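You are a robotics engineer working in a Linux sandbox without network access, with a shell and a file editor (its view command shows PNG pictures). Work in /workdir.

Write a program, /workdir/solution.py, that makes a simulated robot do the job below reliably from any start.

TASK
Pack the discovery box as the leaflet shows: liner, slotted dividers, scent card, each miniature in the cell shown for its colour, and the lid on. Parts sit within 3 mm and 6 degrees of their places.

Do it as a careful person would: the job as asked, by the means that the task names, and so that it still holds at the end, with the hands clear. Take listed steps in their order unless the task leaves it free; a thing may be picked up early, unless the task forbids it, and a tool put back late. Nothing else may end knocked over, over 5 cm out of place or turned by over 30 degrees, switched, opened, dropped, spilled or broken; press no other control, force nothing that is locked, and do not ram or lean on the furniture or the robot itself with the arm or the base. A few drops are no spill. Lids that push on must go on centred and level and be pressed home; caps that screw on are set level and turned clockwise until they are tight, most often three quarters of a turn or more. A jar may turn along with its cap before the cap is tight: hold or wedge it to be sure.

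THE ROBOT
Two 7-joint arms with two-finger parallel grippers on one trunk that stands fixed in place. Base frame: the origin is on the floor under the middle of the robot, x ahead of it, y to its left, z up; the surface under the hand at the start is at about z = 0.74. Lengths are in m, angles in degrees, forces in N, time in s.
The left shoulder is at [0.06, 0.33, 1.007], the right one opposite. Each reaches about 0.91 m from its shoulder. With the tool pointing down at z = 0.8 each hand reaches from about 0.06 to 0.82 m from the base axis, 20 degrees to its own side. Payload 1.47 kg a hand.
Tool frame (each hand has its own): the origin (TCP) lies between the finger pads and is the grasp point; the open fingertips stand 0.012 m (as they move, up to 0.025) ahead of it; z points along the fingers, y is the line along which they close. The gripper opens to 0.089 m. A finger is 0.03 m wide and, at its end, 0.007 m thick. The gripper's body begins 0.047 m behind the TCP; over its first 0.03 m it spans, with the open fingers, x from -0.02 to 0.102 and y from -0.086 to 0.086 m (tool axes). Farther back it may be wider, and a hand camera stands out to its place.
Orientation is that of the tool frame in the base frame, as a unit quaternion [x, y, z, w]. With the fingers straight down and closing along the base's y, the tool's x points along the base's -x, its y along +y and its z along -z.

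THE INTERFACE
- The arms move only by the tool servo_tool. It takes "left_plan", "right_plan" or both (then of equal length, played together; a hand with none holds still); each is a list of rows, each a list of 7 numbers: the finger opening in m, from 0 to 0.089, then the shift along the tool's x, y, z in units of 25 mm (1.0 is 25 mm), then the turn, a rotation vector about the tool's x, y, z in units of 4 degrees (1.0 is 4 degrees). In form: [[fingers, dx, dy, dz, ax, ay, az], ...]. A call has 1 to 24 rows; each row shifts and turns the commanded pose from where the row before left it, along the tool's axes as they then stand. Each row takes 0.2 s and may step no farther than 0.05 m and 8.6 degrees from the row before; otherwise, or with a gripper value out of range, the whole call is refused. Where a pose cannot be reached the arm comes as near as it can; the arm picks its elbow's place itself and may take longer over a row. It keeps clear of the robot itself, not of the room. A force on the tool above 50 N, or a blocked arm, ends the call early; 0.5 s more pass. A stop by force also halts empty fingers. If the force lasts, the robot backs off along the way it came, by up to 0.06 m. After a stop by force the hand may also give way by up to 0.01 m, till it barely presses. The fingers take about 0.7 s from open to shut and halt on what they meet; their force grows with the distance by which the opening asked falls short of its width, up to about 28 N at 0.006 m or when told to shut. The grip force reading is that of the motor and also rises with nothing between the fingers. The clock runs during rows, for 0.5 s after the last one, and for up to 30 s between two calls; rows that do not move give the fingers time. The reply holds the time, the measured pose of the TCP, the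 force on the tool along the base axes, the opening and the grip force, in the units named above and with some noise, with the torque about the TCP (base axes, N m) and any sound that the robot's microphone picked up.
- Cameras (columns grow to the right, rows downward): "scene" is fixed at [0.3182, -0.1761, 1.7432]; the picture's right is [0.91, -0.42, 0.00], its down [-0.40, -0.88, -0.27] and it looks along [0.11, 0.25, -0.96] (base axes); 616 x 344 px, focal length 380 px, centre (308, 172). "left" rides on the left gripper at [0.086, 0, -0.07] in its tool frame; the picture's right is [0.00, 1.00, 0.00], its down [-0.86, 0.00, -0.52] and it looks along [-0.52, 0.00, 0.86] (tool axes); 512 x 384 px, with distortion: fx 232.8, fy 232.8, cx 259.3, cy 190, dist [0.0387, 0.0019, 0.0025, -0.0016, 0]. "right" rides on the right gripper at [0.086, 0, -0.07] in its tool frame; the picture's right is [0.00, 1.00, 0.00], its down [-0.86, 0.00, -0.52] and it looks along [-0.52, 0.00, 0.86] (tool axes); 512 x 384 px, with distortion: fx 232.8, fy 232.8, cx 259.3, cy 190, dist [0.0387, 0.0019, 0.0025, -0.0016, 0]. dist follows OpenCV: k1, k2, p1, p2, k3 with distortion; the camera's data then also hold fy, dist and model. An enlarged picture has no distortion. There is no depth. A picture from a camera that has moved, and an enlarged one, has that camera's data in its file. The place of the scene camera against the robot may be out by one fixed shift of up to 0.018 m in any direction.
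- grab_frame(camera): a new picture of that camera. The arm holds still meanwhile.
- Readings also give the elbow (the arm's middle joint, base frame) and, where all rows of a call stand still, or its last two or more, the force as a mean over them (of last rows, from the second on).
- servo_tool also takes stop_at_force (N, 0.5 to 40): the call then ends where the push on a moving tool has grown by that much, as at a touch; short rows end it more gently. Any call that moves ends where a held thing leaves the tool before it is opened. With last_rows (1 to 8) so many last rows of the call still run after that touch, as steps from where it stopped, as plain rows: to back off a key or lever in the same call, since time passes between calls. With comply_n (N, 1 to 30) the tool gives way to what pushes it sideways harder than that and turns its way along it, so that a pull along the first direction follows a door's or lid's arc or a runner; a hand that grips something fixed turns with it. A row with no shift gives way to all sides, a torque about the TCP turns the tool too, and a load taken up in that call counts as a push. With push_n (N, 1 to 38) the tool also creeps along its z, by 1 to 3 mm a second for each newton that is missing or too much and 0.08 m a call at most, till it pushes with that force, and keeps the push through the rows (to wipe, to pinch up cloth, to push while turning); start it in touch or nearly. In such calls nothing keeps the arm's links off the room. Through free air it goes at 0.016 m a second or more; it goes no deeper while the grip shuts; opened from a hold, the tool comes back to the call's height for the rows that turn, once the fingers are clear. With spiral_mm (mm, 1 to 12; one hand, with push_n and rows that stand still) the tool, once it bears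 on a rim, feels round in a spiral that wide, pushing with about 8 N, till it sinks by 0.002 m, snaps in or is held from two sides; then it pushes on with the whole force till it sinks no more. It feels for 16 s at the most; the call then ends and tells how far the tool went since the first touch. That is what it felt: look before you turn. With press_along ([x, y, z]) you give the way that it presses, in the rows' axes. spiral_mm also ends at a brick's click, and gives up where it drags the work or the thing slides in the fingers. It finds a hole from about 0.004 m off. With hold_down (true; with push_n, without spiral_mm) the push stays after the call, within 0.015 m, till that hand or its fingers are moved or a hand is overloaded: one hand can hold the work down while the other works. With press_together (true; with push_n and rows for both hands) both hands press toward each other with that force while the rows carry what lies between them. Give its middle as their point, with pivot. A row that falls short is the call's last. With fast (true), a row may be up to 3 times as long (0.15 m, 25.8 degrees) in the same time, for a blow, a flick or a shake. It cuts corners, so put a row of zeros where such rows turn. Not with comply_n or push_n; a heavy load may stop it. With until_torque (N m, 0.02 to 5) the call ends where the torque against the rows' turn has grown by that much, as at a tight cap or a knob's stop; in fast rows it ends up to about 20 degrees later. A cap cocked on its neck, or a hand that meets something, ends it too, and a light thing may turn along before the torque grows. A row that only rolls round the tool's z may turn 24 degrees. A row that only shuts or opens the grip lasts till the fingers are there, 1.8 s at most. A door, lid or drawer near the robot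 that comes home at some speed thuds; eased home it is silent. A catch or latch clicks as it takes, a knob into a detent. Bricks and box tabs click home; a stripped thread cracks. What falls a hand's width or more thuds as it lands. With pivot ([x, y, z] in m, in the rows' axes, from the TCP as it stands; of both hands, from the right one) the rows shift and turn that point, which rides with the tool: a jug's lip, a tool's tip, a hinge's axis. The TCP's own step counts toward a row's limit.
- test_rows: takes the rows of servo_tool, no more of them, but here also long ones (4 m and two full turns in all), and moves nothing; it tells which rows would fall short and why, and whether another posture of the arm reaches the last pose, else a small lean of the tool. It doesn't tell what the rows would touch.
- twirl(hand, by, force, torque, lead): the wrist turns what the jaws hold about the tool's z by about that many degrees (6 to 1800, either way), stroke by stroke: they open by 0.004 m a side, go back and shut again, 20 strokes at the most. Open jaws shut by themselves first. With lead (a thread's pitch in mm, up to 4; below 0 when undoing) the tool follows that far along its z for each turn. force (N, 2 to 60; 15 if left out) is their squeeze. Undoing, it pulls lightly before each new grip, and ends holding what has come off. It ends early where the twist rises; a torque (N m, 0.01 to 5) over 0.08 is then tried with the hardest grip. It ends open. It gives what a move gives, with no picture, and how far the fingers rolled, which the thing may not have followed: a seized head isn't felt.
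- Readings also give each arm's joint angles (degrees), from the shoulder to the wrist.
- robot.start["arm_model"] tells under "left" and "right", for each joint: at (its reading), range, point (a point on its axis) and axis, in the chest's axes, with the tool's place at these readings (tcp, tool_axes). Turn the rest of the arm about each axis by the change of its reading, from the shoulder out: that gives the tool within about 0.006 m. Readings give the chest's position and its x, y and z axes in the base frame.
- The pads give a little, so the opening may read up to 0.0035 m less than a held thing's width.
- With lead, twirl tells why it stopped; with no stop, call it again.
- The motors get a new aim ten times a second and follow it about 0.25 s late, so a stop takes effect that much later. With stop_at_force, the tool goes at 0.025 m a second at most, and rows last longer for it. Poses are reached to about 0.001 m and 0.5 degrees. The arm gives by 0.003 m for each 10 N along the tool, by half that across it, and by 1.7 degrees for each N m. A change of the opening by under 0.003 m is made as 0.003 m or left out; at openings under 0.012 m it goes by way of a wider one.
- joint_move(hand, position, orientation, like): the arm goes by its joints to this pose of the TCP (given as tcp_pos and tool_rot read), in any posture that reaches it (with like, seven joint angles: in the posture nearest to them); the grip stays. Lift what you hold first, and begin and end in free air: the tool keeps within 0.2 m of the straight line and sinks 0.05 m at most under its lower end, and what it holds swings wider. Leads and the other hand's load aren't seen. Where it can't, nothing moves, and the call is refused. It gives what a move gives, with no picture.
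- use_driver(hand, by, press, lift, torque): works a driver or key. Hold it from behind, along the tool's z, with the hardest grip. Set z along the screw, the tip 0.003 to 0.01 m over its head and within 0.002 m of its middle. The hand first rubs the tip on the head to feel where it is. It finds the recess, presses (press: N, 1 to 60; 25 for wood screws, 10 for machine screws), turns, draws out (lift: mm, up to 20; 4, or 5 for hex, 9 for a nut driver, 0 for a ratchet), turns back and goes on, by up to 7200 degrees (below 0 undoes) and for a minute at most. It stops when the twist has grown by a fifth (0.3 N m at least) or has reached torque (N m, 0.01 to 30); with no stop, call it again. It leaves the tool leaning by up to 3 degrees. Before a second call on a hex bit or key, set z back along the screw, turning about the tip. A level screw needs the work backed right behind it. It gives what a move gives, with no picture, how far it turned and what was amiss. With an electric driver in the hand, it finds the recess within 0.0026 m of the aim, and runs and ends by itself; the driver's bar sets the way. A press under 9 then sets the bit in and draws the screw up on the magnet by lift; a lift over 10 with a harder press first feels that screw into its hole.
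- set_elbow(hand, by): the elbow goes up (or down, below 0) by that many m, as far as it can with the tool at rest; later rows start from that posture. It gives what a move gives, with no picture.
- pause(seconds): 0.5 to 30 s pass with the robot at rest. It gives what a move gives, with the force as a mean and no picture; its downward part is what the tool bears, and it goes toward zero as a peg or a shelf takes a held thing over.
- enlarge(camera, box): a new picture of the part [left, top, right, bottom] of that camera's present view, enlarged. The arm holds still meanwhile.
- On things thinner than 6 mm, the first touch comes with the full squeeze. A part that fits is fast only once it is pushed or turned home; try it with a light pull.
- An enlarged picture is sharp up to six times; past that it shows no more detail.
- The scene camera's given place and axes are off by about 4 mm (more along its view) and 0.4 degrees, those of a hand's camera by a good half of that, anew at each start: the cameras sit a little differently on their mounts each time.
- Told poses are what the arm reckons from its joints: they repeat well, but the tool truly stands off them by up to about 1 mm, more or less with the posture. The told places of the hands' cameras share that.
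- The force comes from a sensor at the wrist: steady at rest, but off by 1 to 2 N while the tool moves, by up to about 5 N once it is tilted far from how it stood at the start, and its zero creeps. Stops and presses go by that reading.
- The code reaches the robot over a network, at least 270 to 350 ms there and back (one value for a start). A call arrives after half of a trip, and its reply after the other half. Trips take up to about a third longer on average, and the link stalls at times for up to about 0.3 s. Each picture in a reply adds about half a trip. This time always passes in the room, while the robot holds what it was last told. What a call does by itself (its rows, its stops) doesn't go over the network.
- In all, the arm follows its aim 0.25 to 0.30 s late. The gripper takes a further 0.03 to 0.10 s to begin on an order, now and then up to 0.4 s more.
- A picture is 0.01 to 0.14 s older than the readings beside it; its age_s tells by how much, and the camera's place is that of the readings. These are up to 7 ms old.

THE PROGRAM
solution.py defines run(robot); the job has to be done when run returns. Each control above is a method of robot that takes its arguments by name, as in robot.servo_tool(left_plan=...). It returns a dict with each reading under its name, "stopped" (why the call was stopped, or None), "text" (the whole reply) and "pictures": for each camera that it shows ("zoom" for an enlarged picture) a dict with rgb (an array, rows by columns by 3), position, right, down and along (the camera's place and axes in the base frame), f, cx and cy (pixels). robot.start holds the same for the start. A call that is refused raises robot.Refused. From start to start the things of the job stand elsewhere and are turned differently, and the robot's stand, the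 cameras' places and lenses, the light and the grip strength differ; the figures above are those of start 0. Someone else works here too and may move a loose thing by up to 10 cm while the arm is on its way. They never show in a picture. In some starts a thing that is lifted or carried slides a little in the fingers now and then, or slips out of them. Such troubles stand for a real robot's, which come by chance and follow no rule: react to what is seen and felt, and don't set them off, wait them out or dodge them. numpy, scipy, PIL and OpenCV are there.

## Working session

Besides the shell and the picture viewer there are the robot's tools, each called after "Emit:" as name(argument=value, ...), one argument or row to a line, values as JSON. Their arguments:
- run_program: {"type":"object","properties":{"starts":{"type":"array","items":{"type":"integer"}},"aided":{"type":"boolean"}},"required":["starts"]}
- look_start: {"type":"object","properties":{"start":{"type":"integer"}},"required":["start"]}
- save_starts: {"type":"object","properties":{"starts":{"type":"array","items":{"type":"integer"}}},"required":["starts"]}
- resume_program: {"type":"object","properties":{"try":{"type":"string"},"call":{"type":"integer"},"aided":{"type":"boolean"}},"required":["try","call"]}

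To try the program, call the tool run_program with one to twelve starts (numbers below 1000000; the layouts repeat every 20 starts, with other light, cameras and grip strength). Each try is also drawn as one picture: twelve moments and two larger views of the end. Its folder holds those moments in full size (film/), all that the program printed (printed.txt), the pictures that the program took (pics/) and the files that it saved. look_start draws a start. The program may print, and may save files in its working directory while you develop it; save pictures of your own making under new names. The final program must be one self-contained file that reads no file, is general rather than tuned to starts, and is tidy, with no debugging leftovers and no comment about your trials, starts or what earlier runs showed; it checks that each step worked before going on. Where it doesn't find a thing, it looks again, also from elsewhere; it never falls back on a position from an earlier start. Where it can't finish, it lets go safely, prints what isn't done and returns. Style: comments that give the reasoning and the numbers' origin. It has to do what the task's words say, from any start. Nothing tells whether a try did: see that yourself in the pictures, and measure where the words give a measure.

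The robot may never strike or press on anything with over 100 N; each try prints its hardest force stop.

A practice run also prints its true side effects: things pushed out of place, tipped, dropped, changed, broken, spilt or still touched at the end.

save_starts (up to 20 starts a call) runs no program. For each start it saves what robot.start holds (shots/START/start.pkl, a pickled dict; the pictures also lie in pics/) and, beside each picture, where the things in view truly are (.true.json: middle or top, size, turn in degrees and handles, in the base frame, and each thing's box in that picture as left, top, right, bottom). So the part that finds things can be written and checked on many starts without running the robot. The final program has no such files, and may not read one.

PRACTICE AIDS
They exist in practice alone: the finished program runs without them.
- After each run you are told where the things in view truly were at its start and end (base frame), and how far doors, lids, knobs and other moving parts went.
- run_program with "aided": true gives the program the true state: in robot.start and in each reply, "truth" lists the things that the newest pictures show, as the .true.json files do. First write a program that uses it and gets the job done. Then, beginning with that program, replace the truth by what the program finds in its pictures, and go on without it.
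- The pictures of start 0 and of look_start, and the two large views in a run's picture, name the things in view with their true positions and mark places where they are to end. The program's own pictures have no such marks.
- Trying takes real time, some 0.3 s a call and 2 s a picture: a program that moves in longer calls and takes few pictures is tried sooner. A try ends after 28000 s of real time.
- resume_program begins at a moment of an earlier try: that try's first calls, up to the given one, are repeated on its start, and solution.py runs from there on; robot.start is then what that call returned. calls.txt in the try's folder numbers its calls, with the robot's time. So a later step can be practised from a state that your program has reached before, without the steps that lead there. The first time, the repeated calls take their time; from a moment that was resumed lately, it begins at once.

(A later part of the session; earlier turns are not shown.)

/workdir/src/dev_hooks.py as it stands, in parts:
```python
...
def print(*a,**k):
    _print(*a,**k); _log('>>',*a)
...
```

View /workdir/runs/088_start1302/film.png

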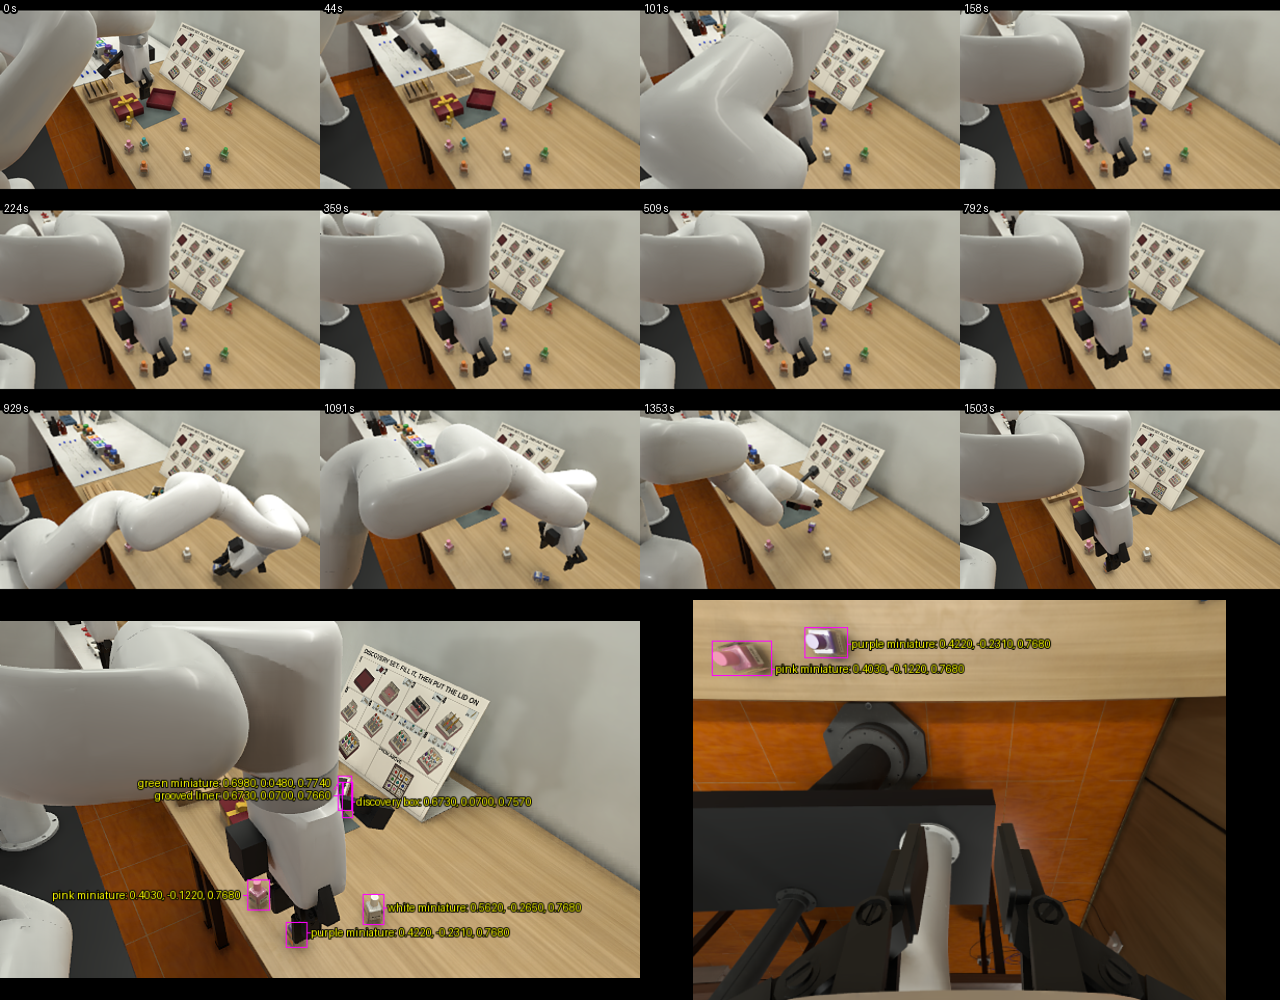

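```bash
cd /workdir && cat src/d_arm.py && grep -n "def \|^class " src/e_job.py
```

```text
# ---------------------------------------------------------------- the arms

OPEN = 88.8
CARRY = TABLE + 165  # the TCP's height in transit: a held part clears all on the table by 25
REST_JOINTS = [-15, -40, 0, 136, 0, 84, -15]  # elbow up, hand down, all rolls near their middle


def hand_blocks(gap):
    """The gripper's body, its camera and its fingers in the tool frame, each with the numbers of
    points that stand for it."""
    inner, tip = gap / 2, finger_tip(gap)
    blocks = [(block((-35, 35), (-65, 65), (-160, -45)), (5, 6, 7)),
              (block((60, 112), (-22, 22), (-100, -63)), (3, 3, 2))]
    for s in (-1, 1):
        blocks += [(block((-15, 15), (s * inner, s * (inner + 7.5)), (tip - 30, tip)), (6, 2, 6)),
                   (block((-8, 8), (s * inner, s * (inner + 14)), (tip - 30, tip - 6)), (3, 2, 4))]
    return blocks


@cache
def hand_points(gap):
    return np.array([point for solid, counts in hand_blocks(gap)
                     for point in itertools.product(*map(np.linspace, *solid, counts))])


def hands_fit(A, gap_a, B, gap_b):
    """Whether two hands at these poses stay 8 clear of each other."""
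    points = apply(inverse(A) @ B, hand_points(gap_b))
    return all(np.maximum(low - points, points - high).max(1).min() > 8
               for (low, high), _ in hand_blocks(gap_a))


class Arm:
    def __init__(self, robot, side):
        self.robot, self.side, self.reading = robot, side, robot.start
        self.aim = self.pose  # the controller's commanded pose, from which rows count
        self.opening = OPEN
        self.load, self.load_width = None, 0.0
        self.mishaps = []  # tool poses that it did not get to
        self.lens = View(robot.start["pictures"][side])
        self.wood = self.lens.wood
        self.lens_distortion = robot.start["pictures"][side].get("dist", np.zeros(5))
        self.mount = inverse(self.pose) @ self.lens.told
        self.mount_error = np.eye(4)
        model = robot.start["arm_model"][side]
        joints = 1000 * np.array(model["point"])
        self.shoulder = joints[0] + 1000 * np.array(robot.start["chest position"])
        self.stretch = np.linalg.norm(joints[3] - joints[0]) + np.linalg.norm(joints[4] - joints[3])
        roll_axis, to_tcp = np.array(model["axis"][6]), 1000 * np.array(model["tcp"]) - joints[4]
        self.hand_length = abs(to_tcp @ roll_axis)
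        self.wrist_offset = np.linalg.norm(np.cross(to_tcp, roll_axis))
        self.mirror = 1 if side == "left" else -1
        self.rest = tool_down((330, 400 * self.mirror, TABLE + 320), 180)

    # --- readings

    @property
    def pose(self):
        T = pose(1000 * np.array(self.reading[self.side + "_tcp_pos"]))
        T[:3, :3] = Rotation.from_quat(self.reading[self.side + "_tool_rot"]).as_matrix()
        return T

    @property
    def gap(self):
        return 1000 * self.reading[self.side + "_finger_gap"]

    @property
    def joints(self):
        return self.reading[self.side + "_joint angles"]

    @property
    def force(self):
        return np.array(self.reading[self.side + "_contact_force"])

    def solids(self):
        """Pads, ribs and links of the fingers and the gripper's body, each 1 oversize."""
        inner, tip = self.gap / 2 - 0.5, finger_tip(self.gap) + 1
        blocks = [block((-32, 32), (-70, 70), (-160, -40))]
        for s in (-1, 1):
            blocks += [block((-16, 16), (s * inner, s * (inner + 8.5)), (-20, tip)),
                       block((-9, 9), (s * inner, s * (inner + 15)), (-20, tip - 5)),
                       block((-15, 15), (s * inner, s * (inner + 55)), (-47, tip - 40))]
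        return [(self.pose, b) for b in blocks]

    # --- what the arm can reach

    def bearing(self, T):
        return np.degrees(np.arctan2(T[1, 3] - self.shoulder[1], T[0, 3] - self.shoulder[0]))

    def slack(self, T):
        """How far the arm is from fully stretched with the tool at T, or from folding up against
        itself or the trunk; the latter bounds are those that test_rows gives."""
        wrist = T[:3, 3] - self.hand_length * T[:3, 2] - self.shoulder
        ahead = wrist @ T[:3, 2]
        aside = np.linalg.norm(wrist - ahead * T[:3, 2])
        return min(self.stretch - np.hypot(ahead, aside - self.wrist_offset),
                   np.hypot(*wrist[:2]) - 190 + 0.45 * min(wrist[2], 0), wrist[0] - 110, T[0, 3] - 210)

    def roll(self, T):
        """The last joint's angle at T with the elbow up: zero with the camera facing outward."""
        return self.mirror * wrap(yaw_of(T) - self.bearing(T) - 180)

    # --- moving

    def play(self, poses, opening=None, **options):
        """Run through the poses. Returns why the robot stopped early, or None."""
        self.opening = self.opening if opening is None else min(opening, OPEN)
        for first in range(0, len(poses), 24):
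            rows, before = [], self.aim
            for T in poses[first:first + 24]:
                step = inverse(before) @ T
                rows.append([float(v) for v in (self.opening / 1000, *step[:3, 3] / 25,
                                                *turn_of(step) / 4)])
                before = T
            self.reading = self.robot.servo_tool(**{self.side + "_plan": rows}, **options)
            self.aim = before
            if self.reading["stopped"]:
                self.aim = self.pose
            self.check_load()
            if self.reading["stopped"]:
                return self.reading["stopped"]
        return None

    def check_load(self):
        """A load that is lost between two calls shows only in the fingers having shut."""
        if self.load and (self.gap < max(self.load_width - 8, 0.5)
                          or "left the tool" in (self.reading["stopped"] or "")):
            thing = self.load
            self.let_go(None)
            thing.pose = upright(*thing.pose[:2, 3], TABLE, yaw_of(thing.pose))  # to be sought there
            raise Trouble(f"the {thing.name} slipped out of the fingers")

    def take(self, thing, local):
        thing.carrier, thing.local, self.load, self.load_width = self, local, thing, self.gap

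    def let_go(self, carrier):
        self.load.ride_on(carrier)
        self.load = None

    @property
    def twist(self):
        """The shoulder's and forearm's rolls wind up on servo moves; their limit is 175."""
        if self.joints[5] < 20:  # once the wrist is past straight, it may come back the wrong way
            return 175
        return max(abs(self.joints[0]), abs(self.joints[2]), 1.5 * abs(self.joints[4]))

    def untwist(self):
        """Go to the rest posture by the joints. If there is no way from here, there may be one
        next time."""
        with contextlib.suppress(self.robot.Refused):
            self.reading = self.robot.joint_move(
                hand=self.side, position=list(self.rest[:3, 3] / 1000), like=REST_JOINTS,
                orientation=list(Rotation.from_matrix(self.rest[:3, :3]).as_quat()))
            self.aim = self.pose
            self.check_load()

    def follow_reading(self, share):
        """Correct the reckoned commanded pose by part of what the arm reports."""
        error = inverse(self.aim) @ self.pose
        self.aim = self.aim @ pose(share * error[:3, 3], share * turn_of(error))

    def settle(self):
        """The arm creeps on by up to 1 after a move has ended; wait for that."""
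        self.reading = self.robot.pause(seconds=0.5)
        self.check_load()
        self.follow_reading(0.5)

    def path(self, start, goal, roll, speed):
        """Rows from start to goal that ease in and out, turning the way the last joint allows."""
        swing = wrap(self.bearing(goal) - self.bearing(start))
        turn = min((wrap(yaw_of(goal) - yaw_of(start)) + k for k in (-360, 0, 360)),
                   key=lambda d: abs(roll + self.mirror * (d - swing)) + 0.05 * abs(d))
        turned = upright(yaw=turn) @ start
        lean = turn_of(inverse(turned) @ goal)
        shift = goal[:3, 3] - start[:3, 3]
        # Easing peaks at 1.5 times the mean step; a row may turn 8.6 degrees.
        count = int(max(np.linalg.norm(shift) / speed, (abs(turn) + np.linalg.norm(lean)) / 5.5)) + 2
        poses = []
        for t in np.arange(1, count + 1) / count:
            t = t * t * (3 - 2 * t)
            T = upright(yaw=t * turn) @ start @ pose(turn=t * lean)
            T[:3, 3] = start[:3, 3] + t * shift
            poses.append(T)
        return poses, roll + self.mirror * (turn - swing)

    def move(self, *goals, opening=None, speed=30.0):
        """Go through free air to each goal in turn."""
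        poses, start, roll = [], self.aim, self.joints[6]
        for goal in goals:
            if max(difference(start, goal)) > 0.05 or not poses:
                more, roll = self.path(start, goal, roll, speed)
                poses, start = poses + more, goal
        stopped = self.play(poses, opening)
        off, turned = difference(self.pose, goals[-1])
        if stopped or off > 4 or turned > 2:
            self.aim = self.pose
            raise Short(f"the {self.side} hand did not arrive ({stopped or f'{off:.0f} mm short'})")
        self.follow_reading(0.5)

    def feel_to(self, goal, force, step):
        """A straight move that ends at a touch. The stop comes 0.25 s late, so rows of `step` mm
        add about 4 N per mm. Returns how far short of the goal the hand ended."""
        start = self.aim
        count = max(1, int(np.ceil(difference(start, goal)[0] / step)))
        whole = inverse(start) @ goal
        poses = [start @ pose(t * whole[:3, 3], t * turn_of(whole))
                 for t in np.arange(1, count + 1) / count]
        stopped = self.play(poses, stop_at_force=force)
        short = (goal[:3, 3] - self.pose[:3, 3]) @ unit(goal[:3, 3] - start[:3, 3])
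        return max(short, 0.01) if stopped else 0.0

    def grip(self, opening):
        self.play([self.aim], opening)

    # --- the hand's camera

    def looking_at(self, point, distance, yaw, lean):
        """The tool pose that has `point` a little above the middle of the picture, clear of the
        fingers: the camera looks 31 degrees off their direction, the point lies 27 off."""
        T = tool_down((0, 0, 0), yaw, lean)
        ray = np.array([-np.sin(np.radians(27)), 0, np.cos(np.radians(27))])
        T[:3, 3] = point - apply(T, self.mount[:3, 3] + distance * ray)
        return T

    def picture(self, points=None):
        """A new picture, enlarged as far as it goes while it still holds the points."""
        height, width = self.lens.rgb.shape[:2]
        if points is not None:
            seen = apply(inverse(self.pose @ self.mount @ self.mount_error), points)
            flat = seen[:, :2] / np.maximum(seen[:, 2:], 1)
            radial = 1 + self.lens_distortion[0] * np.minimum(np.sum(flat ** 2, 1, keepdims=True), 2)
            pixels = np.clip(flat * radial * self.lens.focal + self.lens.centre, 0, (width, height))
            low, high = pixels.min(0), pixels.max(0)
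            half = np.array([width, height]) / 2 * max(*(high - low) / (width, height), 1 / 6)
            middle = np.clip((low + high) / 2, half, (width, height) - half)
            if half[0] < 0.43 * width:
                box = [int(round(v)) for v in (*(middle - half), *(middle + half))]
                reply = self.robot.enlarge(camera=self.side, box=box)
                return View(reply["pictures"]["zoom"], self.mount_error, self.solids(), self.wood)
        picture = self.robot.grab_frame(camera=self.side)["pictures"][self.side]
        wood = wood_in(picture["rgb"])
        self.wood = self.wood if wood is None else wood
        return View(picture, self.mount_error, self.solids(), self.wood)


3:def cheapest(options):
8:def insist(step, *arguments):
20:class Bench:
23:    def __init__(self, robot):
43:    def around(self, thing):
48:    def on_table(self, points):
51:    def floor_under(self, thing):
56:    def strain(self, arm, T):
70:    def effort(self, arm, thing, T, grip):
82:    def leaflet_room(self, T):
87:    def go(self, arm, goal, opening=None):
101:    def travel(self, arm, goal, opening=None):
112:    def park(self, arm, force=False):
125:class Lookout(Bench):
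128:    def picture(self, arm, points=None):
133:    def packed_solids(self):
136:    def overview(self, shift=0.0):
147:    def survey(self, shift=0.0):
164:    def spot(self, thing, chart, others, turns):
176:    def spot_near(self, thing, views, radius, turns):
185:    def viewpoints(self, point, arm, distance, leans=(0, 55)):
194:    def look_round(self, point, distance, radius, count):
196:        def ease(arm):
201:        def likeness_of_ray(T):
212:    def measure(self, thing, arm, enough=0.6):
224:    def look_at(self, thing, arms, distance, tried=()):
235:    def locate(self, thing, arms):
255:    def locate_in_rack(self, plate, arms):
270:    def locate_fallen(self, thing, seat):
297:    def lay_flat(self, divider):
306:    def refit_rack(self, views):
316:    def examine_fallen(self, thing, point, seeds):
336:    def locate_miniature(self, thing, arms):
361:    def blobs(self, thing, views, region):
374:    def examine(self, thing, point):
386:    def calibrate(self, arm):
389:        def ease(thing):  # the box's rounded, glossy rim is the hardest to measure
407:    def read_leaflet(self):
419:    def view_of_load(self, arm):
424:    def measure_held(self, arm, view, doubtful):
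444:    def fit_base(self, arm):
455:    def measure_card_offset(self, seat):
475:def leaves_top_free(plate, grip):
480:class Planner(Lookout):
483:    def best_seat(self, arm, shape, grip, seat):
496:    def direct_plans(self, thing, T, seat):
504:    def free_spots(self, thing, count):
517:    def relay_plans(self, thing, grips, attitudes, onward):
531:    def meetings(self, giver, taker, seat):
552:    def fallen_plans(self, plate, T, seat):
561:    def is_caught(self, divider):
568:    def shifts(self, divider, seat):
595:    def plan(self, thing, seat):
603:            def onward(place):
614:                def from_spot(x, y):
624:    def likely_arms(self, thing, seat):
644:def lies_flat(thing):
649:def is_aslant(card):
653:def scoop_poses(T, grip):
667:class Stroke:
675:    def __init__(self, heading, aside, edgewise):
694:class Relief:
698:    def __init__(self, table, things):
708:    def at(self, points):
712:    def allows(self, stroke, starts):
725:    def routes(self, start, support, first, most):
753:class CardPlanner(Planner):
754:    def scoops(self, T, things, room):
767:    def pushes(self, stroke, poses):
775:    def route(self, things, most):
810:class Packer(CardPlanner):
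811:    def pick(self, arm, thing, grip):
839:    def hand_over(self, giver, seat):
874:    def release(self, arm, carrier):
879:    def set_down(self, arm, place):
882:        def at(height):
893:    def put_aside(self, arm):
905:    def shove(self, plate, arm, tools, gap=0):
923:    def unhook(self, divider):
939:    def scoop(self, arm, grip, poses):
954:    def measure_flat_card(self):
962:    def clear_away(self, thing):
973:    def rescue_card(self):
1002:    def line_up(self, arm, seat, doubtful):
1010:            def hover():  # 10 over the card's top
1025:    def lower(self, arm, home):
1031:        def at(height):
1034:        def height():
1037:        def tipped(unloaded):
1053:    def insert(self, arm, seat):
1077:    def press(self, arm, thing, height):
1094:    def centre_card(self, seat):
1117:    def is_seated(self, shape, T, seat):
1122:    def fetch(self, thing, seat):
1157:    def pack(self, thing, seat):
1178:    def prepare(self):
1189:    def check_cells(self, colours):
1199:    def pack_level(self, thing, seat):
1209:    def work(self):
1235:    def unpacked(self):
1240:    def withdraw(self):
1254:def run(robot):
```

```bash
cd /workdir && sed -n 1,124p src/e_job.py && sed -n 811,904p src/e_job.py && sed -n 1117,1275p src/e_job.py; ls -d */088_start1302 2>/dev/null; ls
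```

```text
# ---------------------------------------------------------------- the bench: what is where

def cheapest(options):
    """Of tuples that begin with a cost, the one with the lowest."""
    return min(options, key=lambda option: option[0], default=(np.inf,))


def insist(step, *arguments):
    """Try a step up to three times."""
    for _ in range(2):
        try:
            return step(*arguments)
        except Lost:
            raise
        except Trouble as trouble:
            print(f"Trouble: {trouble}.")
    return step(*arguments)


class Bench:
    """The things on the table, and moving the arms among them."""

    def __init__(self, robot):
        self.arms = self.left, self.right = Arm(robot, "left"), Arm(robot, "right")
        self.leaflet, self.lid = Thing("leaflet", Leaflet()), Thing("lid", Lid())
        self.box, self.liner = Thing("box", Box()), Thing("liner", Liner())
        self.plates = []
        self.rack = Thing("rack", Rack(self.plates))
        self.plates += [Thing(name, shape, upright(0, y, z), self.rack) for name, shape, y, z in (
            ("first black divider", BLACK_DIVIDER, -60, 12),
            ("second black divider", BLACK_DIVIDER, -30, 12),
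            ("first yellow divider", YELLOW_DIVIDER, 0, 12),
            ("second yellow divider", YELLOW_DIVIDER, 30, 12), ("scent card", CARD, 60, 4))]
        self.card = self.plates[-1]
        self.slots = {plate: plate.local for plate in self.plates}
        self.miniatures = {c: Thing(c + " miniature", Miniature(c)) for c in SCENTS}
        # In this order they are spotted: what is found first rules out its place for the rest.
        self.things = [self.leaflet, self.lid, self.box, self.rack, self.liner,
                       *self.miniatures.values(), *self.plates]
        self.base = self.box  # what the next part is set into or onto
        self.table = self.mat = self.bare = self.rack_place = None

    def around(self, thing):
        """The other things whose places are known and that no hand holds."""
        return [other for other in self.things
                if other is not thing and other.known and other.carrier not in self.arms]

    def on_table(self, points):
        return (self.table.inset(points) > 8) & (self.leaflet.inset(points) < 0)

    def floor_under(self, thing):
        """The rack or the table, and how high its top is."""
        floor = self.rack if self.rack.inset(thing.middle) > 0 else self.table
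        return floor, TABLE + floor.shape.extent[1, 2]

    def strain(self, arm, T):
        """How awkward a tool pose is: about 0.1 if easy, infinite if it cannot be done."""
        lean = 180 - tilt_of(T)
        slack = min(arm.slack(T), arm.slack(raised(T, max(CARRY - T[2, 3], 0))))
        if slack < 6 or lean > 100 or abs(arm.roll(T)) > 150 or (room := self.leaflet_room(T)) < 4:
            return np.inf
        # What stands beyond our table is unknown, so a low hand should not hang over its edge.
        hand = apply(T, hand_points(OPEN))
        overhang = -self.table.inset(hand[hand[:, 2] < TABLE + 140]).min(initial=0)
        across = max(-arm.mirror * T[1, 3], 0)
        mishaps = sum(is_near(T, old, 25, 20) for old in arm.mishaps)
        return ((arm.roll(T) / 130) ** 4 + 8 / slack + overhang / 30 + across / 300
                + max(18 - room, 0) / 2 + 6 * mishaps)

    def effort(self, arm, thing, T, grip):
        """The strain of gripping a thing at T, and more the nearer the hand comes to all else."""
        tool, width = T @ grip, thing.shape.span(grip)
        hand = apply(tool, np.vstack([hand_points(width + 8), hand_points(width)]))
        if 180 - tilt_of(tool) > 62 or hand[:, 2].min() < TABLE + 2:
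            return np.inf
        cost = self.strain(arm, tool)
        if cost < np.inf and thing.carrier is not self.rack:
            room = min(other.distance(hand) for other in self.around(thing))
            cost += np.interp(room, (-10, 0, 3, 10), (40, 6, 1, 0))
        return cost

    def leaflet_room(self, T):
        """How far the hand stays from the leaflet's board and what props it up."""
        x, y, z = apply(inverse(self.leaflet.pose @ Leaflet.board) @ T, hand_points(OPEN)).T
        return np.maximum.reduce([abs(x) - 210, -y, z - 300]).min()

    def go(self, arm, goal, opening=None):
        """Take an arm somewhere over the table, with the other one out of its way. An arm that
        has wound itself up to a joint's limit gets there from its rest posture."""
        for other in self.arms:
            if other is not arm or (arm.twist > 150 and not arm.load):
                self.park(other)
        try:
            self.travel(arm, goal, opening)
        except Short:
            self.park(arm, force=True)
            arm.mishaps.append(goal)
            self.travel(arm, goal, opening)
            arm.mishaps.pop()

    def travel(self, arm, goal, opening=None):
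        """Rise to carrying height, cross over and come down; if the leaflet is in the way, cross
        by way of a point nearer to the robot."""
        up, over = (raised(T, max(CARRY - T[2, 3], 0)) for T in (arm.aim, goal))
        route = [up, over, goal]
        if self.table and min(map(self.leaflet_room, arm.path(up, over, arm.joints[6], 30)[0])) < 15:
            nearer = up.copy()
            nearer[:3, 3] = (self.leaflet.pose[0, 3] - 200, (up[1, 3] + over[1, 3]) / 2, CARRY + 40)
            route.insert(1, nearer)
        arm.move(*route, opening=opening)

    def park(self, arm, force=False):
        if difference(arm.aim, arm.rest)[0] > 10:
            try:
                self.travel(arm, arm.rest)
            except Short:
                if arm.pose[2, 3] < CARRY - 10:  # too low for a move by the joints
                    raise
                force = True
            force = force or arm.twist > 90
        if force:
            arm.untwist()


    def pick(self, arm, thing, grip):
        """Come down with the fingers 4.5 clear on each side, shut them and lift."""
        T, width = thing.pose @ grip, thing.shape.span(grip)
        up = unit(Z - T[2, 1] * T[:3, 1])  # as near to the vertical as the pads allow
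        top = max(thing.corners()[:, 2].max(), TABLE + 62)  # nothing else stands higher than that
        hover = max(top + 8 - apply(T, hand_points(OPEN if width > 50 else width))[:, 2].min(), 20)
        self.go(arm, pose(hover * up) @ T, opening=width + 9)
        thing.settled, thing.taken_from = False, thing.pose
        beyond = thing.shape.beyond(grip)
        if arm.feel_to(T, 4, 2.5) > 2:
            arm.mishaps.append(T)
            arm.move(pose(hover * up) @ T)
            raise Trouble(f"the fingers met something above the {thing.name}")
        if beyond:
            arm.feel_to(T @ pose((0, 0, beyond)), 2, 0.6)
        arm.grip(0)
        # The opening reads true to 0.4 on a plate, so it also tells if a second one came along.
        if not -3.5 < arm.gap - width < min(1.5, width / 2) or arm.gap < 0.5:
            arm.mishaps.append(T)
            arm.grip(max(arm.gap, width) + 8)
            arm.move(pose(hover * up) @ T)
            raise Trouble(f"the fingers missed the {thing.name}")
        # The pads centre and square it; only the hand's error along them stays.
        error = inverse(arm.pose) @ T
        arm.take(thing, pose(error[:3, 3] * (1, 0, 1), turn_of(error) * Y) @ inverse(grip))
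        if arm.feel_to(raised(arm.aim, 20), 10, 4):
            raise Trouble(f"the {thing.name} did not come free")

    def hand_over(self, giver, seat):
        """Pass a plate to the other hand for a better grip. Returns that arm."""
        thing, shape = giver.load, giver.load.shape
        taker, = (arm for arm in self.arms if arm is not giver)
        self.go(giver, raised(giver.aim, max(CARRY - giver.aim[2, 3], 0)))
        if giver.load_width > 20:  # held by its edges it may have tipped, and its face shows well
            view = giver.picture(thing.corners(8))
            thing.pose = fit([view], shape, thing.pose, (1.5, 0.5, 1.5, 8, 3, 0.5),
                             giver.pose @ pose((0, 0, finger_tip(giver.gap)))).pose
            if slots_show([view], shape, thing.pose) < -0.1:
                thing.pose = thing.pose @ shape.upside_down
        cost, *poses = cheapest(self.meetings(giver, taker, seat))
        if cost == np.inf:
            raise Trouble(f"the other hand has no room to take the {thing.name}")
        self.go(giver, poses[0])
        T = giver.pose @ inverse(poses[0]) @ poses[1]
        grip, ready = inverse(thing.pose) @ T, T @ pose((0, 0, -45))
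        taker.mishaps.append(T)
        self.travel(taker, ready, opening=16)
        if taker.feel_to(T, 3, 2.5) < 2:
            taker.grip(0)
        if not 0.5 < taker.gap < 4:
            taker.grip(16)
            taker.move(ready)
            giver.grip(0)
            raise Trouble(f"the {taker.side} hand missed the {thing.name}")
        taker.mishaps.pop()
        giver.let_go(taker)
        taker.take(thing, inverse(grip))
        giver.grip(giver.gap + 10)
        giver.move(giver.aim @ pose((0, 0, -60)))
        self.park(giver)
        taker.untwist()  # its wrist is nearly straight here, and rows may bend it back the wrong way
        return taker

    def release(self, arm, carrier):
        arm.let_go(carrier)
        arm.grip(arm.gap + 6.5)
        arm.move(raised(arm.aim, 30))

    def set_down(self, arm, place):
        thing = arm.load

        def at(height):
            return raised(place, height) @ inverse(thing.local)
        self.go(arm, at(70))
        if arm.feel_to(at(16), 4, 4):  # it may hang lower than is known, but not by that much
            arm.move(at(70))
            self.bare = self.bare[np.linalg.norm(self.bare - place[:3, 3], axis=1) > 70]
            raise Trouble(f"the spot for the {thing.name} is not free")
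        arm.feel_to(at(-8), 3, 1)
        self.release(arm, None)
        thing.pose, thing.settled = place, tilt_of(place) < 1

    def put_aside(self, arm):
        """Set the load down, the way it hangs, on whatever free spot the hand reaches, or else
        where it came from."""
        thing, grip = arm.load, inverse(arm.load.local)
        attitudes = [np.eye(4)]
        if isinstance(thing.shape, Miniature):
            attitudes += [thing.shape.lying @ upright(yaw=90 * k) for k in range(4)]
        places = [(self.effort(arm, thing, place, grip) + tilt_of(place) / 30, place)
                  for spot in self.free_spots(thing, 12) for heading in range(0, 360, 30)
                  for place in upright(*spot, heading) @ attitudes]
        self.set_down(arm, cheapest(places + [(20, thing.taken_from)])[1])

    def is_seated(self, shape, T, seat):
        """Whether T is within 2.5 mm and 5 degrees of a seat, one way round or another."""
        return any(is_near(T, self.base.pose @ seat @ upright(yaw=turn), 2.5, 5)
                   for turn in range(0, 360, 360 // shape.symmetry))

    def fetch(self, thing, seat):
        """Find a thing and take it, with a grip that will do for its seat. Returns the arm, or
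        None if the thing is found in its seat."""
        for _ in range(5):
            arms = self.likely_arms(thing, seat)
            if thing.carrier is self.rack:
                self.locate_in_rack(thing, arms)
            elif isinstance(thing.shape, Miniature):
                self.locate_miniature(thing, arms)
            elif thing.settled and thing not in self.plates:
                self.locate(thing, arms)
            else:
                self.locate_fallen(thing, seat)
            if self.is_seated(thing.shape, thing.pose, seat):
                thing.ride_on(self.base)
                return None
            # A card that leans where no hand gets at its faces is pushed free like a flat one.
            if thing is self.card and thing.carrier is None and (
                    lies_flat(thing) or cheapest(self.fallen_plans(thing, thing.pose, seat))[0] > 15):
                return self.rescue_card()
            if thing.shape.slotted and thing.carrier is None:
                if self.is_caught(thing):
                    self.unhook(thing)
                    continue
                cost, *shift = cheapest(self.shifts(thing, seat))
                if cost < cheapest(self.fallen_plans(thing, thing.pose, seat))[0]:
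                    self.shove(thing, *shift)
                    continue
            arm, grip, place = self.plan(thing, seat)
            self.pick(arm, thing, grip)
            if place is None:
                return arm
            self.set_down(arm, place)
        raise Trouble(f"the {thing.name} gives no grip that suits its seat")

    def pack(self, thing, seat):
        """Fetch a thing and set it into its seat, starting afresh after each trouble."""
        for _ in range(8):
            try:
                for arm in self.arms:
                    # A plate is hard to pick up again, but an arm only unwinds with an empty hand.
                    if arm.load and (arm.load not in self.plates or arm.twist > 150):
                        self.put_aside(arm)
                arm = thing.carrier if thing.carrier in self.arms else self.fetch(thing, seat)
                for _ in range(2):
                    if arm and thing in self.plates and not thing.shape.suits(inverse(thing.local)):
                        arm = self.hand_over(arm, seat)
                if arm:
                    self.insert(arm, seat)
                return
            except Lost:
                raise
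            except Trouble as trouble:
                print(f"Trouble: {trouble}.")
        raise Lost(f"the {thing.name} could not be packed")

    def prepare(self):
        """Find everything, read the leaflet and calibrate. Returns the cells' colours."""
        for arm in self.arms[::-1]:
            self.park(arm)
        if self.survey() and self.survey(40) and (missing := self.survey(-40)):
            raise Lost(f"not found: {', '.join(missing)}")
        colours = insist(self.read_leaflet)
        for arm in self.arms[::-1]:
            insist(self.calibrate, arm)
        return colours

    def check_cells(self, colours):
        """Look into the box and pack again any miniature whose cap does not show in its cell."""
        views = self.look_round(self.liner.middle + 30 * Z, 230, 70, 3)
        for colour, cell in zip(colours, CELLS):
            thing = self.miniatures[colour]
            if cap_shows(views, colour, thing.pose) < 0.5:
                print(f"The {thing.name} does not show in its cell; looking again.")
                thing.ride_on(None)
                self.pack(thing, upright(*cell))

    def pack_level(self, thing, seat):
        """Pack the liner or the lid and look at it. Either only gets down and lies level if all
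        its walls have gone past the rim below, and then it is centred to 1."""
        self.pack(thing, seat)
        result = fit(self.look_round(thing.middle, 250, 85, 2), thing.shape, thing.pose, thing.shape.spread)
        off = inverse(self.base.pose @ seat) @ result.pose
        if result.matched < 0.75 or not -4 < off[2, 3] < 3 or tilt_of(off) > 2:
            thing.ride_on(None)
            raise Trouble(f"the {thing.name} does not show in its place")

    def work(self):
        colours = self.prepare()
        insist(self.locate, self.box, self.arms)
        # The box takes the liner either way round; the card's side goes where it is easy to reach.
        seats = [upright(yaw=yaw) @ upright(0, -Liner.offset, Box.floor) for yaw in (0, 180)]
        insist(self.pack_level, self.liner, min(seats, key=lambda seat: min(
            self.strain(self.left, self.box.pose @ seat @ upright(0, 56) @ grip)
            for grip in CARD.grips(0))))
        # From now on the liner is what is measured, and the box goes with it.
        self.liner.ride_on(None)
        self.box.ride_on(self.liner)
        self.base = self.liner
        # Once filled it hides its pocket, so it is taken not to turn by more than 45 degrees.
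        self.liner.shape.guesses = (0,)
        self.liner.shape.turns = yaw_of(self.liner.pose) + np.arange(-44, 45, 4)
        half = Liner.pitch / 2
        seats = (upright(0, half), upright(0, -half), upright(half, yaw=90), upright(-half, yaw=90),
                 upright(0, np.mean(Liner.pocket)))
        for plate, seat in zip(self.plates, seats):
            self.pack(plate, seat)
        insist(self.centre_card, seats[-1])
        for colour, cell in zip(colours, CELLS):
            self.pack(self.miniatures[colour], upright(*cell))
        self.check_cells(colours)
        insist(self.pack_level, self.lid, upright(0, Liner.offset, Box.height - Box.floor))

    def unpacked(self):
        liner = [] if self.base is self.liner else [self.liner]
        return liner + [thing for thing in (*self.plates, *self.miniatures.values(), self.lid)
                        if thing.carrier is not self.liner]

    def withdraw(self):
        """Leave with empty hands, well clear of everything. A load that no spot takes is lowered
        until it touches, and let go there."""
        for arm in sorted(self.arms, key=lambda arm: not arm.load):
            with contextlib.suppress(Trouble):
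                if arm.load:
                    insist(self.put_aside, arm)
            with contextlib.suppress(Trouble):
                if arm.load:
                    arm.feel_to(raised(arm.aim, TABLE - arm.aim[2, 3]), 4, 4)
                    self.release(arm, None)
                self.park(arm)


def run(robot):
    packer = Packer(robot)
    try:
        packer.work()
        print("The box is packed and closed.")
    except Exception as trouble:  # whatever has gone wrong, the hands must let go and leave
        names = ", ".join(thing.name for thing in packer.unpacked())
        print(f"Not done: {trouble}." + (f" Not packed: {names}." if names else ""))
    packer.withdraw()
runs/088_start1302
__pycache__
build.sh
caps.pkl
chk.py
dev.py
drop.py
drop2.py
drop3.py
drop4.py
drop5.py
drop6.py
e1.py
e2.py
e3.py
e4.py
e5.py
e6.py
e_left.npy
e_right.npy
ed.py
exp.py
exp0.py
exp1.py
exp2.py
exp3.py
exp4.py
exp5.py
expc.py
expd.py
expk.py
expq.py
expq_base.py
expu.py
expv.py
expw.py
lc.sh
lf.sh
lg.py
lib0.py
linertest.py
linertest2.py
linertest3.py
lq.sh
m.png
m085.png
m1.py
m2.py
m3.py
m4.py
m5.py
m6.py
meas.py
mont.py
mt.py
old
p1.py
p2.py
p3.py
pics
rec.py
res.py
resb.sh
resx.py
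runs
shim.py
shots
slide.py
solution.py
src
start0
sv
t1.py
t10.py
t11.py
t12.py
t13.py
t14.py
t15.py
t16.py
t17.py
t18.py
t19.py
t2.py
t20.py
t21.py
t22.py
t23.py
t24.py
t25.py
t26.py
t27.py
t28.py
t29.py
t3.py
t30.py
t31.py
t32.py
t33.py
t4.py
t5.py
t6.py
t7.py
t8.py
t9.py
tb.py
tc.py
td.py
te.py
tf.py
tg.py
th.py
ti.py
tj.py
tk.py
tl.py
tm.py
tn.py
to.py
tools.py
tp.py
tq.py
tr.py
tu.py
tv.py
tw.py
tx.py
ty.py
tz.py
ua.py
ub.py
v
v1.py
```

```bash
cd /workdir && d=$(find . -maxdepth 3 -type d -name "088_start1302"); echo $d; sed -n 440,505p $d/calls.txt | cut -c1-260; tail -40 $d/printed.txt
```

```text
./runs/088_start1302
440 1276.8 s servo_tool
441 1277.8 s servo_tool
442 1282.7 s servo_tool
443 1283.0 s grab_frame
444 1288.9 s servo_tool
445 1292.2 s servo_tool
446 1292.5 s grab_frame
447 1298.3 s servo_tool
448 1300.4 s servo_tool
449 1300.7 s grab_frame
450 1305.8 s servo_tool
451 1310.7 s servo_tool
452 1311.0 s enlarge
453 1315.7 s servo_tool
454 1316.0 s enlarge
455 1321.1 s servo_tool
456 1326.0 s servo_tool
457 1326.3 s enlarge
458 1353.2 s servo_tool
459 1356.5 s servo_tool
460 1362.2 s servo_tool
461 1363.4 s servo_tool
462 1364.7 s servo_tool
463 1366.8 s servo_tool
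464 1372.0 s servo_tool
465 1373.7 s servo_tool
466 1375.2 s servo_tool
467 1376.6 s servo_tool
468 1382.7 s servo_tool
469 1388.5 s servo_tool
470 1390.8 s servo_tool
471 1396.5 s servo_tool
472 1402.1 s servo_tool
473 1407.8 s servo_tool
474 1411.3 s servo_tool
475 1413.2 s servo_tool
476 1416.5 s servo_tool
477 1419.9 s servo_tool
478 1421.7 s servo_tool
479 1425.0 s servo_tool
480 1428.4 s servo_tool
481 1430.2 s servo_tool
482 1433.5 s servo_tool
483 1437.0 s servo_tool
484 1438.8 s servo_tool
485 1442.1 s servo_tool
486 1445.5 s servo_tool
487 1447.3 s servo_tool
488 1450.6 s servo_tool
489 1454.0 s servo_tool
490 1455.8 s servo_tool
491 1459.1 s servo_tool
492 1462.5 s servo_tool
493 1464.3 s servo_tool
494 1467.6 s servo_tool
495 1471.0 s servo_tool
496 1472.8 s servo_tool
497 1475.9 s servo_tool
498 1479.3 s servo_tool
499 1485.0 s servo_tool
500 1488.6 s servo_tool
501 1489.9 s servo_tool
502 1491.3 s servo_tool
503 1495.0 s servo_tool
504 1502.4 s joint_move
Trouble: the blue miniature slipped out of the fingers.
Trouble: the blue miniature slipped out of the fingers.
Trouble: the purple miniature slipped out of the fingers.
Trouble: the right hand did not arrive (52 mm short).
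Trouble: the right hand did not arrive (94 mm short).
Trouble: the right hand did not arrive (94 mm short).
Trouble: the right hand did not arrive (92 mm short).
Trouble: the right hand did not arrive (94 mm short).
Trouble: the right hand did not arrive (95 mm short).
Trouble: the right hand did not arrive (94 mm short).
Not done: the purple miniature could not be packed. Not packed: purple miniature, pink miniature, white miniature, lid.
Trouble: the right hand did not arrive (94 mm short).
Trouble: the right hand did not arrive (95 mm short).
```

```bash
cd /workdir && ls runs/088_start1302; cat > solution.py <<'EOF'
import numpy as np
def run(robot):
    s = robot.start
    for k in ("time", "right_tcp_pos", "right_tool_rot", "right_joint angles", "right_finger_gap", "right_elbow", "left_tcp_pos", "stopped"):
        print(k, s.get(k))
    print(s.get("text"))
    print(s["arm_model"]["right"]["range"] if "arm_model" in s else None)
EOF
```

```text
calls.txt
film
film.png
pics
printed.txt
solution.py
```

Emit:
resume_program(
  try="088_start1302",
  call=473,
)

```text
start 1302: the program ran to its end; ended at 1407 s after 0 calls; force stops 0; side effects: mini violet is still touched; picture: runs/089_start1302/film.png
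truly, at the start (base frame, m): discovery box middle [0.672, 0.069, 0.757], turned -47.0 degrees; grooved liner middle [0.681, 0.294, 0.76], turned 178.0 degrees; black divider middle [0.387, 0.3, 0.77], turned -94.0 degrees; yellow divider middle [0.447, 0.297, 0.77], turned -94.0 degrees; black divider middle [0.417, 0.298, 0.77], turned -94.0 degrees; yellow divider middle [0.477, 0.295, 0.77], turned -94.0 degrees; scent card middle [0.507, 0.293, 0.773], turned -94.0 degrees; red miniature middle [0.881, -0.165, 0.768], turned -71.0 degrees; orange miniature middle [0.403, -0.234, 0.768], turned -30.0 degrees; yellow miniature middle [0.462, -0.003, 0.768], turned -49.0 degrees; green miniature middle [0.678, -0.338, 0.768], turned 115.0 degrees; teal miniature middle [0.456, -0.142, 0.768], turned -1.0 degrees; blue miniature middle [0.576, -0.359, 0.768], turned 50.0 degrees; purple miniature middle [0.648, -0.136, 0.768], turned -104.0 degrees; pink miniature middle [0.403, -0.122, 0.768], turned -165.0 degrees; white miniature middle [0.562, -0.265, 0.768], turned -18.0 degrees
truly, at the end (base frame, m): discovery box middle [0.673, 0.07, 0.757], turned -47.0 degrees; grooved liner middle [0.673, 0.07, 0.766], turned 133.0 degrees; black divider middle [0.663, 0.061, 0.764], turned -46.0 degrees; yellow divider middle [0.664, 0.084, 0.764], turned 43.0 degrees; black divider middle [0.687, 0.083, 0.764], turned -46.0 degrees; yellow divider middle [0.687, 0.06, 0.764], turned 44.0 degrees; scent card middle [0.635, 0.034, 0.775], turned -47.0 degrees; yellow miniature middle [0.628, 0.073, 0.774], turned 45.0 degrees; green miniature middle [0.698, 0.048, 0.774], turned 133.0 degrees; teal miniature middle [0.675, 0.072, 0.774], turned 43.0 degrees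; purple miniature middle [0.326, -0.401, 1.039], turned -90.0 degrees; pink miniature middle [0.403, -0.122, 0.768], turned -165.0 degrees; white miniature middle [0.562, -0.265, 0.768], turned -18.0 degrees; ribboned lid middle [0.501, 0.099, 0.77], turned -5.0 degrees; tube connector middle [0.42, 0.493, 0.746], turned 0.0 degrees; divider rack middle [0.448, 0.296, 0.751], turned -94.0 degrees
time 1407.3
right_tcp_pos [0.3305, -0.4005, 1.0602]
right_tool_rot [1.0, 0.002, -0.003, -0.002]
right_joint angles [-115.2, -44.9, 57.9, 115.7, -143.5, -92.0, 114.4]
right_finger_gap 0.0292
right_elbow [0.1801, -0.18, 1.234]
left_tcp_pos [0.3298, 0.3998, 1.0608]
stopped None
time: 1407.3
left_tcp_pos: [0.3298, 0.3998, 1.0608]
left_tool_rot: [1.0, -0.001, 0.001, -0.002]
left_contact_force: [-0.5, -0.7, -0.8]
left_torque: [0.09, -0.09, 0.0]
left_finger_gap: 0.0
left_grasp_force: 21.5
left_joint angles: [-13.0, -39.6, -1.0, 135.6, -0.8, 83.8, -13.8]
left_elbow: [-0.0831, 0.2979, 1.266]
right_tcp_pos: [0.3305, -0.4005, 1.0602]
right_tool_rot: [1.0, 0.002, -0.003, -0.002]
right_contact_force: [-0.9, -1.3, -1.9]
right_torque: [0.23, -0.14, -0.03]
right_finger_gap: 0.0292
right_grasp_force: 27.9
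right_joint angles: [-115.2, -44.9, 57.9, 115.7, -143.5, -92.0, 114.4]
right_elbow: [0.1801, -0.18, 1.234]
right joints allow a turn about the tool's z of: [60.0, -330.0]
chest position: [0.0001, -0.0001, 1.007]
chest axes: [[1.0, 0.0, 0.0], [0.0, 1.0, 0.0], [0.0, 0.0, 1.0]]
[[-175.0, 175.0], [-116.0, 118.0], [-175.0, 175.0], [-3.0, 181.0], [-175.0, 175.0], [-95.0, 178.0], [-175.0, 175.0]]
```

```bash
cd /workdir && cat > solution.py <<'EOF'
import numpy as np
from scipy.spatial.transform import Rotation
REST = [-15, -40, 0, 136, 0, 84, -15]
def run(robot):
    s = robot.start
    q = [1.0, 0, 0, 0]
    def jm(p, like=REST, q=q):
        try:
            kw = dict(like=like) if like is not None else {}
            r = robot.joint_move(hand="right", position=p, orientation=q, **kw)
            print("OK", p, like, r["right_joint angles"], r["right_finger_gap"], r["time"], r["stopped"])
            return r
        except robot.Refused as e:
            print("refused", p, like, str(e)[:400])
    for p in ([0.33, -0.4, 1.06], [0.33, -0.4, 0.96], [0.45, -0.4, 1.06], [0.45, -0.4, 0.96], [0.33, -0.4, 1.16], [0.5, -0.3, 0.95], [0.33, -0.55, 1.0], [0.55, -0.4, 0.92]):
        if jm(p):
            break
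EOF
```

```text
(no output)
```

Emit:
resume_program(
  try="088_start1302",
  call=473,
)

```text
start 1302: the program ran to its end; ended at 1410 s after 8 calls; force stops 0; side effects: mini violet is still touched; picture: runs/090_start1302/film.png
truly, at the start (base frame, m): discovery box middle [0.672, 0.069, 0.757], turned -47.0 degrees; grooved liner middle [0.681, 0.294, 0.76], turned 178.0 degrees; black divider middle [0.387, 0.3, 0.77], turned -94.0 degrees; yellow divider middle [0.447, 0.297, 0.77], turned -94.0 degrees; black divider middle [0.417, 0.298, 0.77], turned -94.0 degrees; yellow divider middle [0.477, 0.295, 0.77], turned -94.0 degrees; scent card middle [0.507, 0.293, 0.773], turned -94.0 degrees; red miniature middle [0.881, -0.165, 0.768], turned -71.0 degrees; orange miniature middle [0.403, -0.234, 0.768], turned -30.0 degrees; yellow miniature middle [0.462, -0.003, 0.768], turned -49.0 degrees; green miniature middle [0.678, -0.338, 0.768], turned 115.0 degrees; teal miniature middle [0.456, -0.142, 0.768], turned -1.0 degrees; blue miniature middle [0.576, -0.359, 0.768], turned 50.0 degrees; purple miniature middle [0.648, -0.136, 0.768], turned -104.0 degrees; pink miniature middle [0.403, -0.122, 0.768], turned -165.0 degrees; white miniature middle [0.562, -0.265, 0.768], turned -18.0 degrees
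truly, at the end (base frame, m): discovery box middle [0.673, 0.07, 0.757], turned -47.0 degrees; grooved liner middle [0.673, 0.07, 0.766], turned 133.0 degrees; purple miniature middle [0.326, -0.401, 1.039], turned -90.0 degrees; pink miniature middle [0.403, -0.122, 0.768], turned -165.0 degrees; white miniature middle [0.562, -0.265, 0.768], turned -18.0 degrees; ribboned lid middle [0.501, 0.099, 0.77], turned -5.0 degrees; tube connector middle [0.42, 0.493, 0.746], turned 0.0 degrees; divider rack middle [0.448, 0.296, 0.751], turned -94.0 degrees; tube connector middle [0.457, 0.515, 0.746], turned 0.0 degrees; marine feed bottle middle [0.625, 0.505, 0.795], turned -90.0 degrees; violet feed bottle middle [0.625, 0.585, 0.795], turned -90.0 degrees
refused [0.33, -0.4, 1.06] [-15, -40, 0, 136, 0, 84, -15] it found no way there; nothing moved
refused [0.33, -0.4, 0.96] [-15, -40, 0, 136, 0, 84, -15] it found no way there; nothing moved
refused [0.45, -0.4, 1.06] [-15, -40, 0, 136, 0, 84, -15] it found no way there; nothing moved
refused [0.45, -0.4, 0.96] [-15, -40, 0, 136, 0, 84, -15] it found no way there; nothing moved
refused [0.33, -0.4, 1.16] [-15, -40, 0, 136, 0, 84, -15] it found no way there; nothing moved
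refused [0.5, -0.3, 0.95] [-15, -40, 0, 136, 0, 84, -15] it found no way there; nothing moved
refused [0.33, -0.55, 1.0] [-15, -40, 0, 136, 0, 84, -15] it found no way there; nothing moved
refused [0.55, -0.4, 0.92] [-15, -40, 0, 136, 0, 84, -15] it found no way there; nothing moved
```

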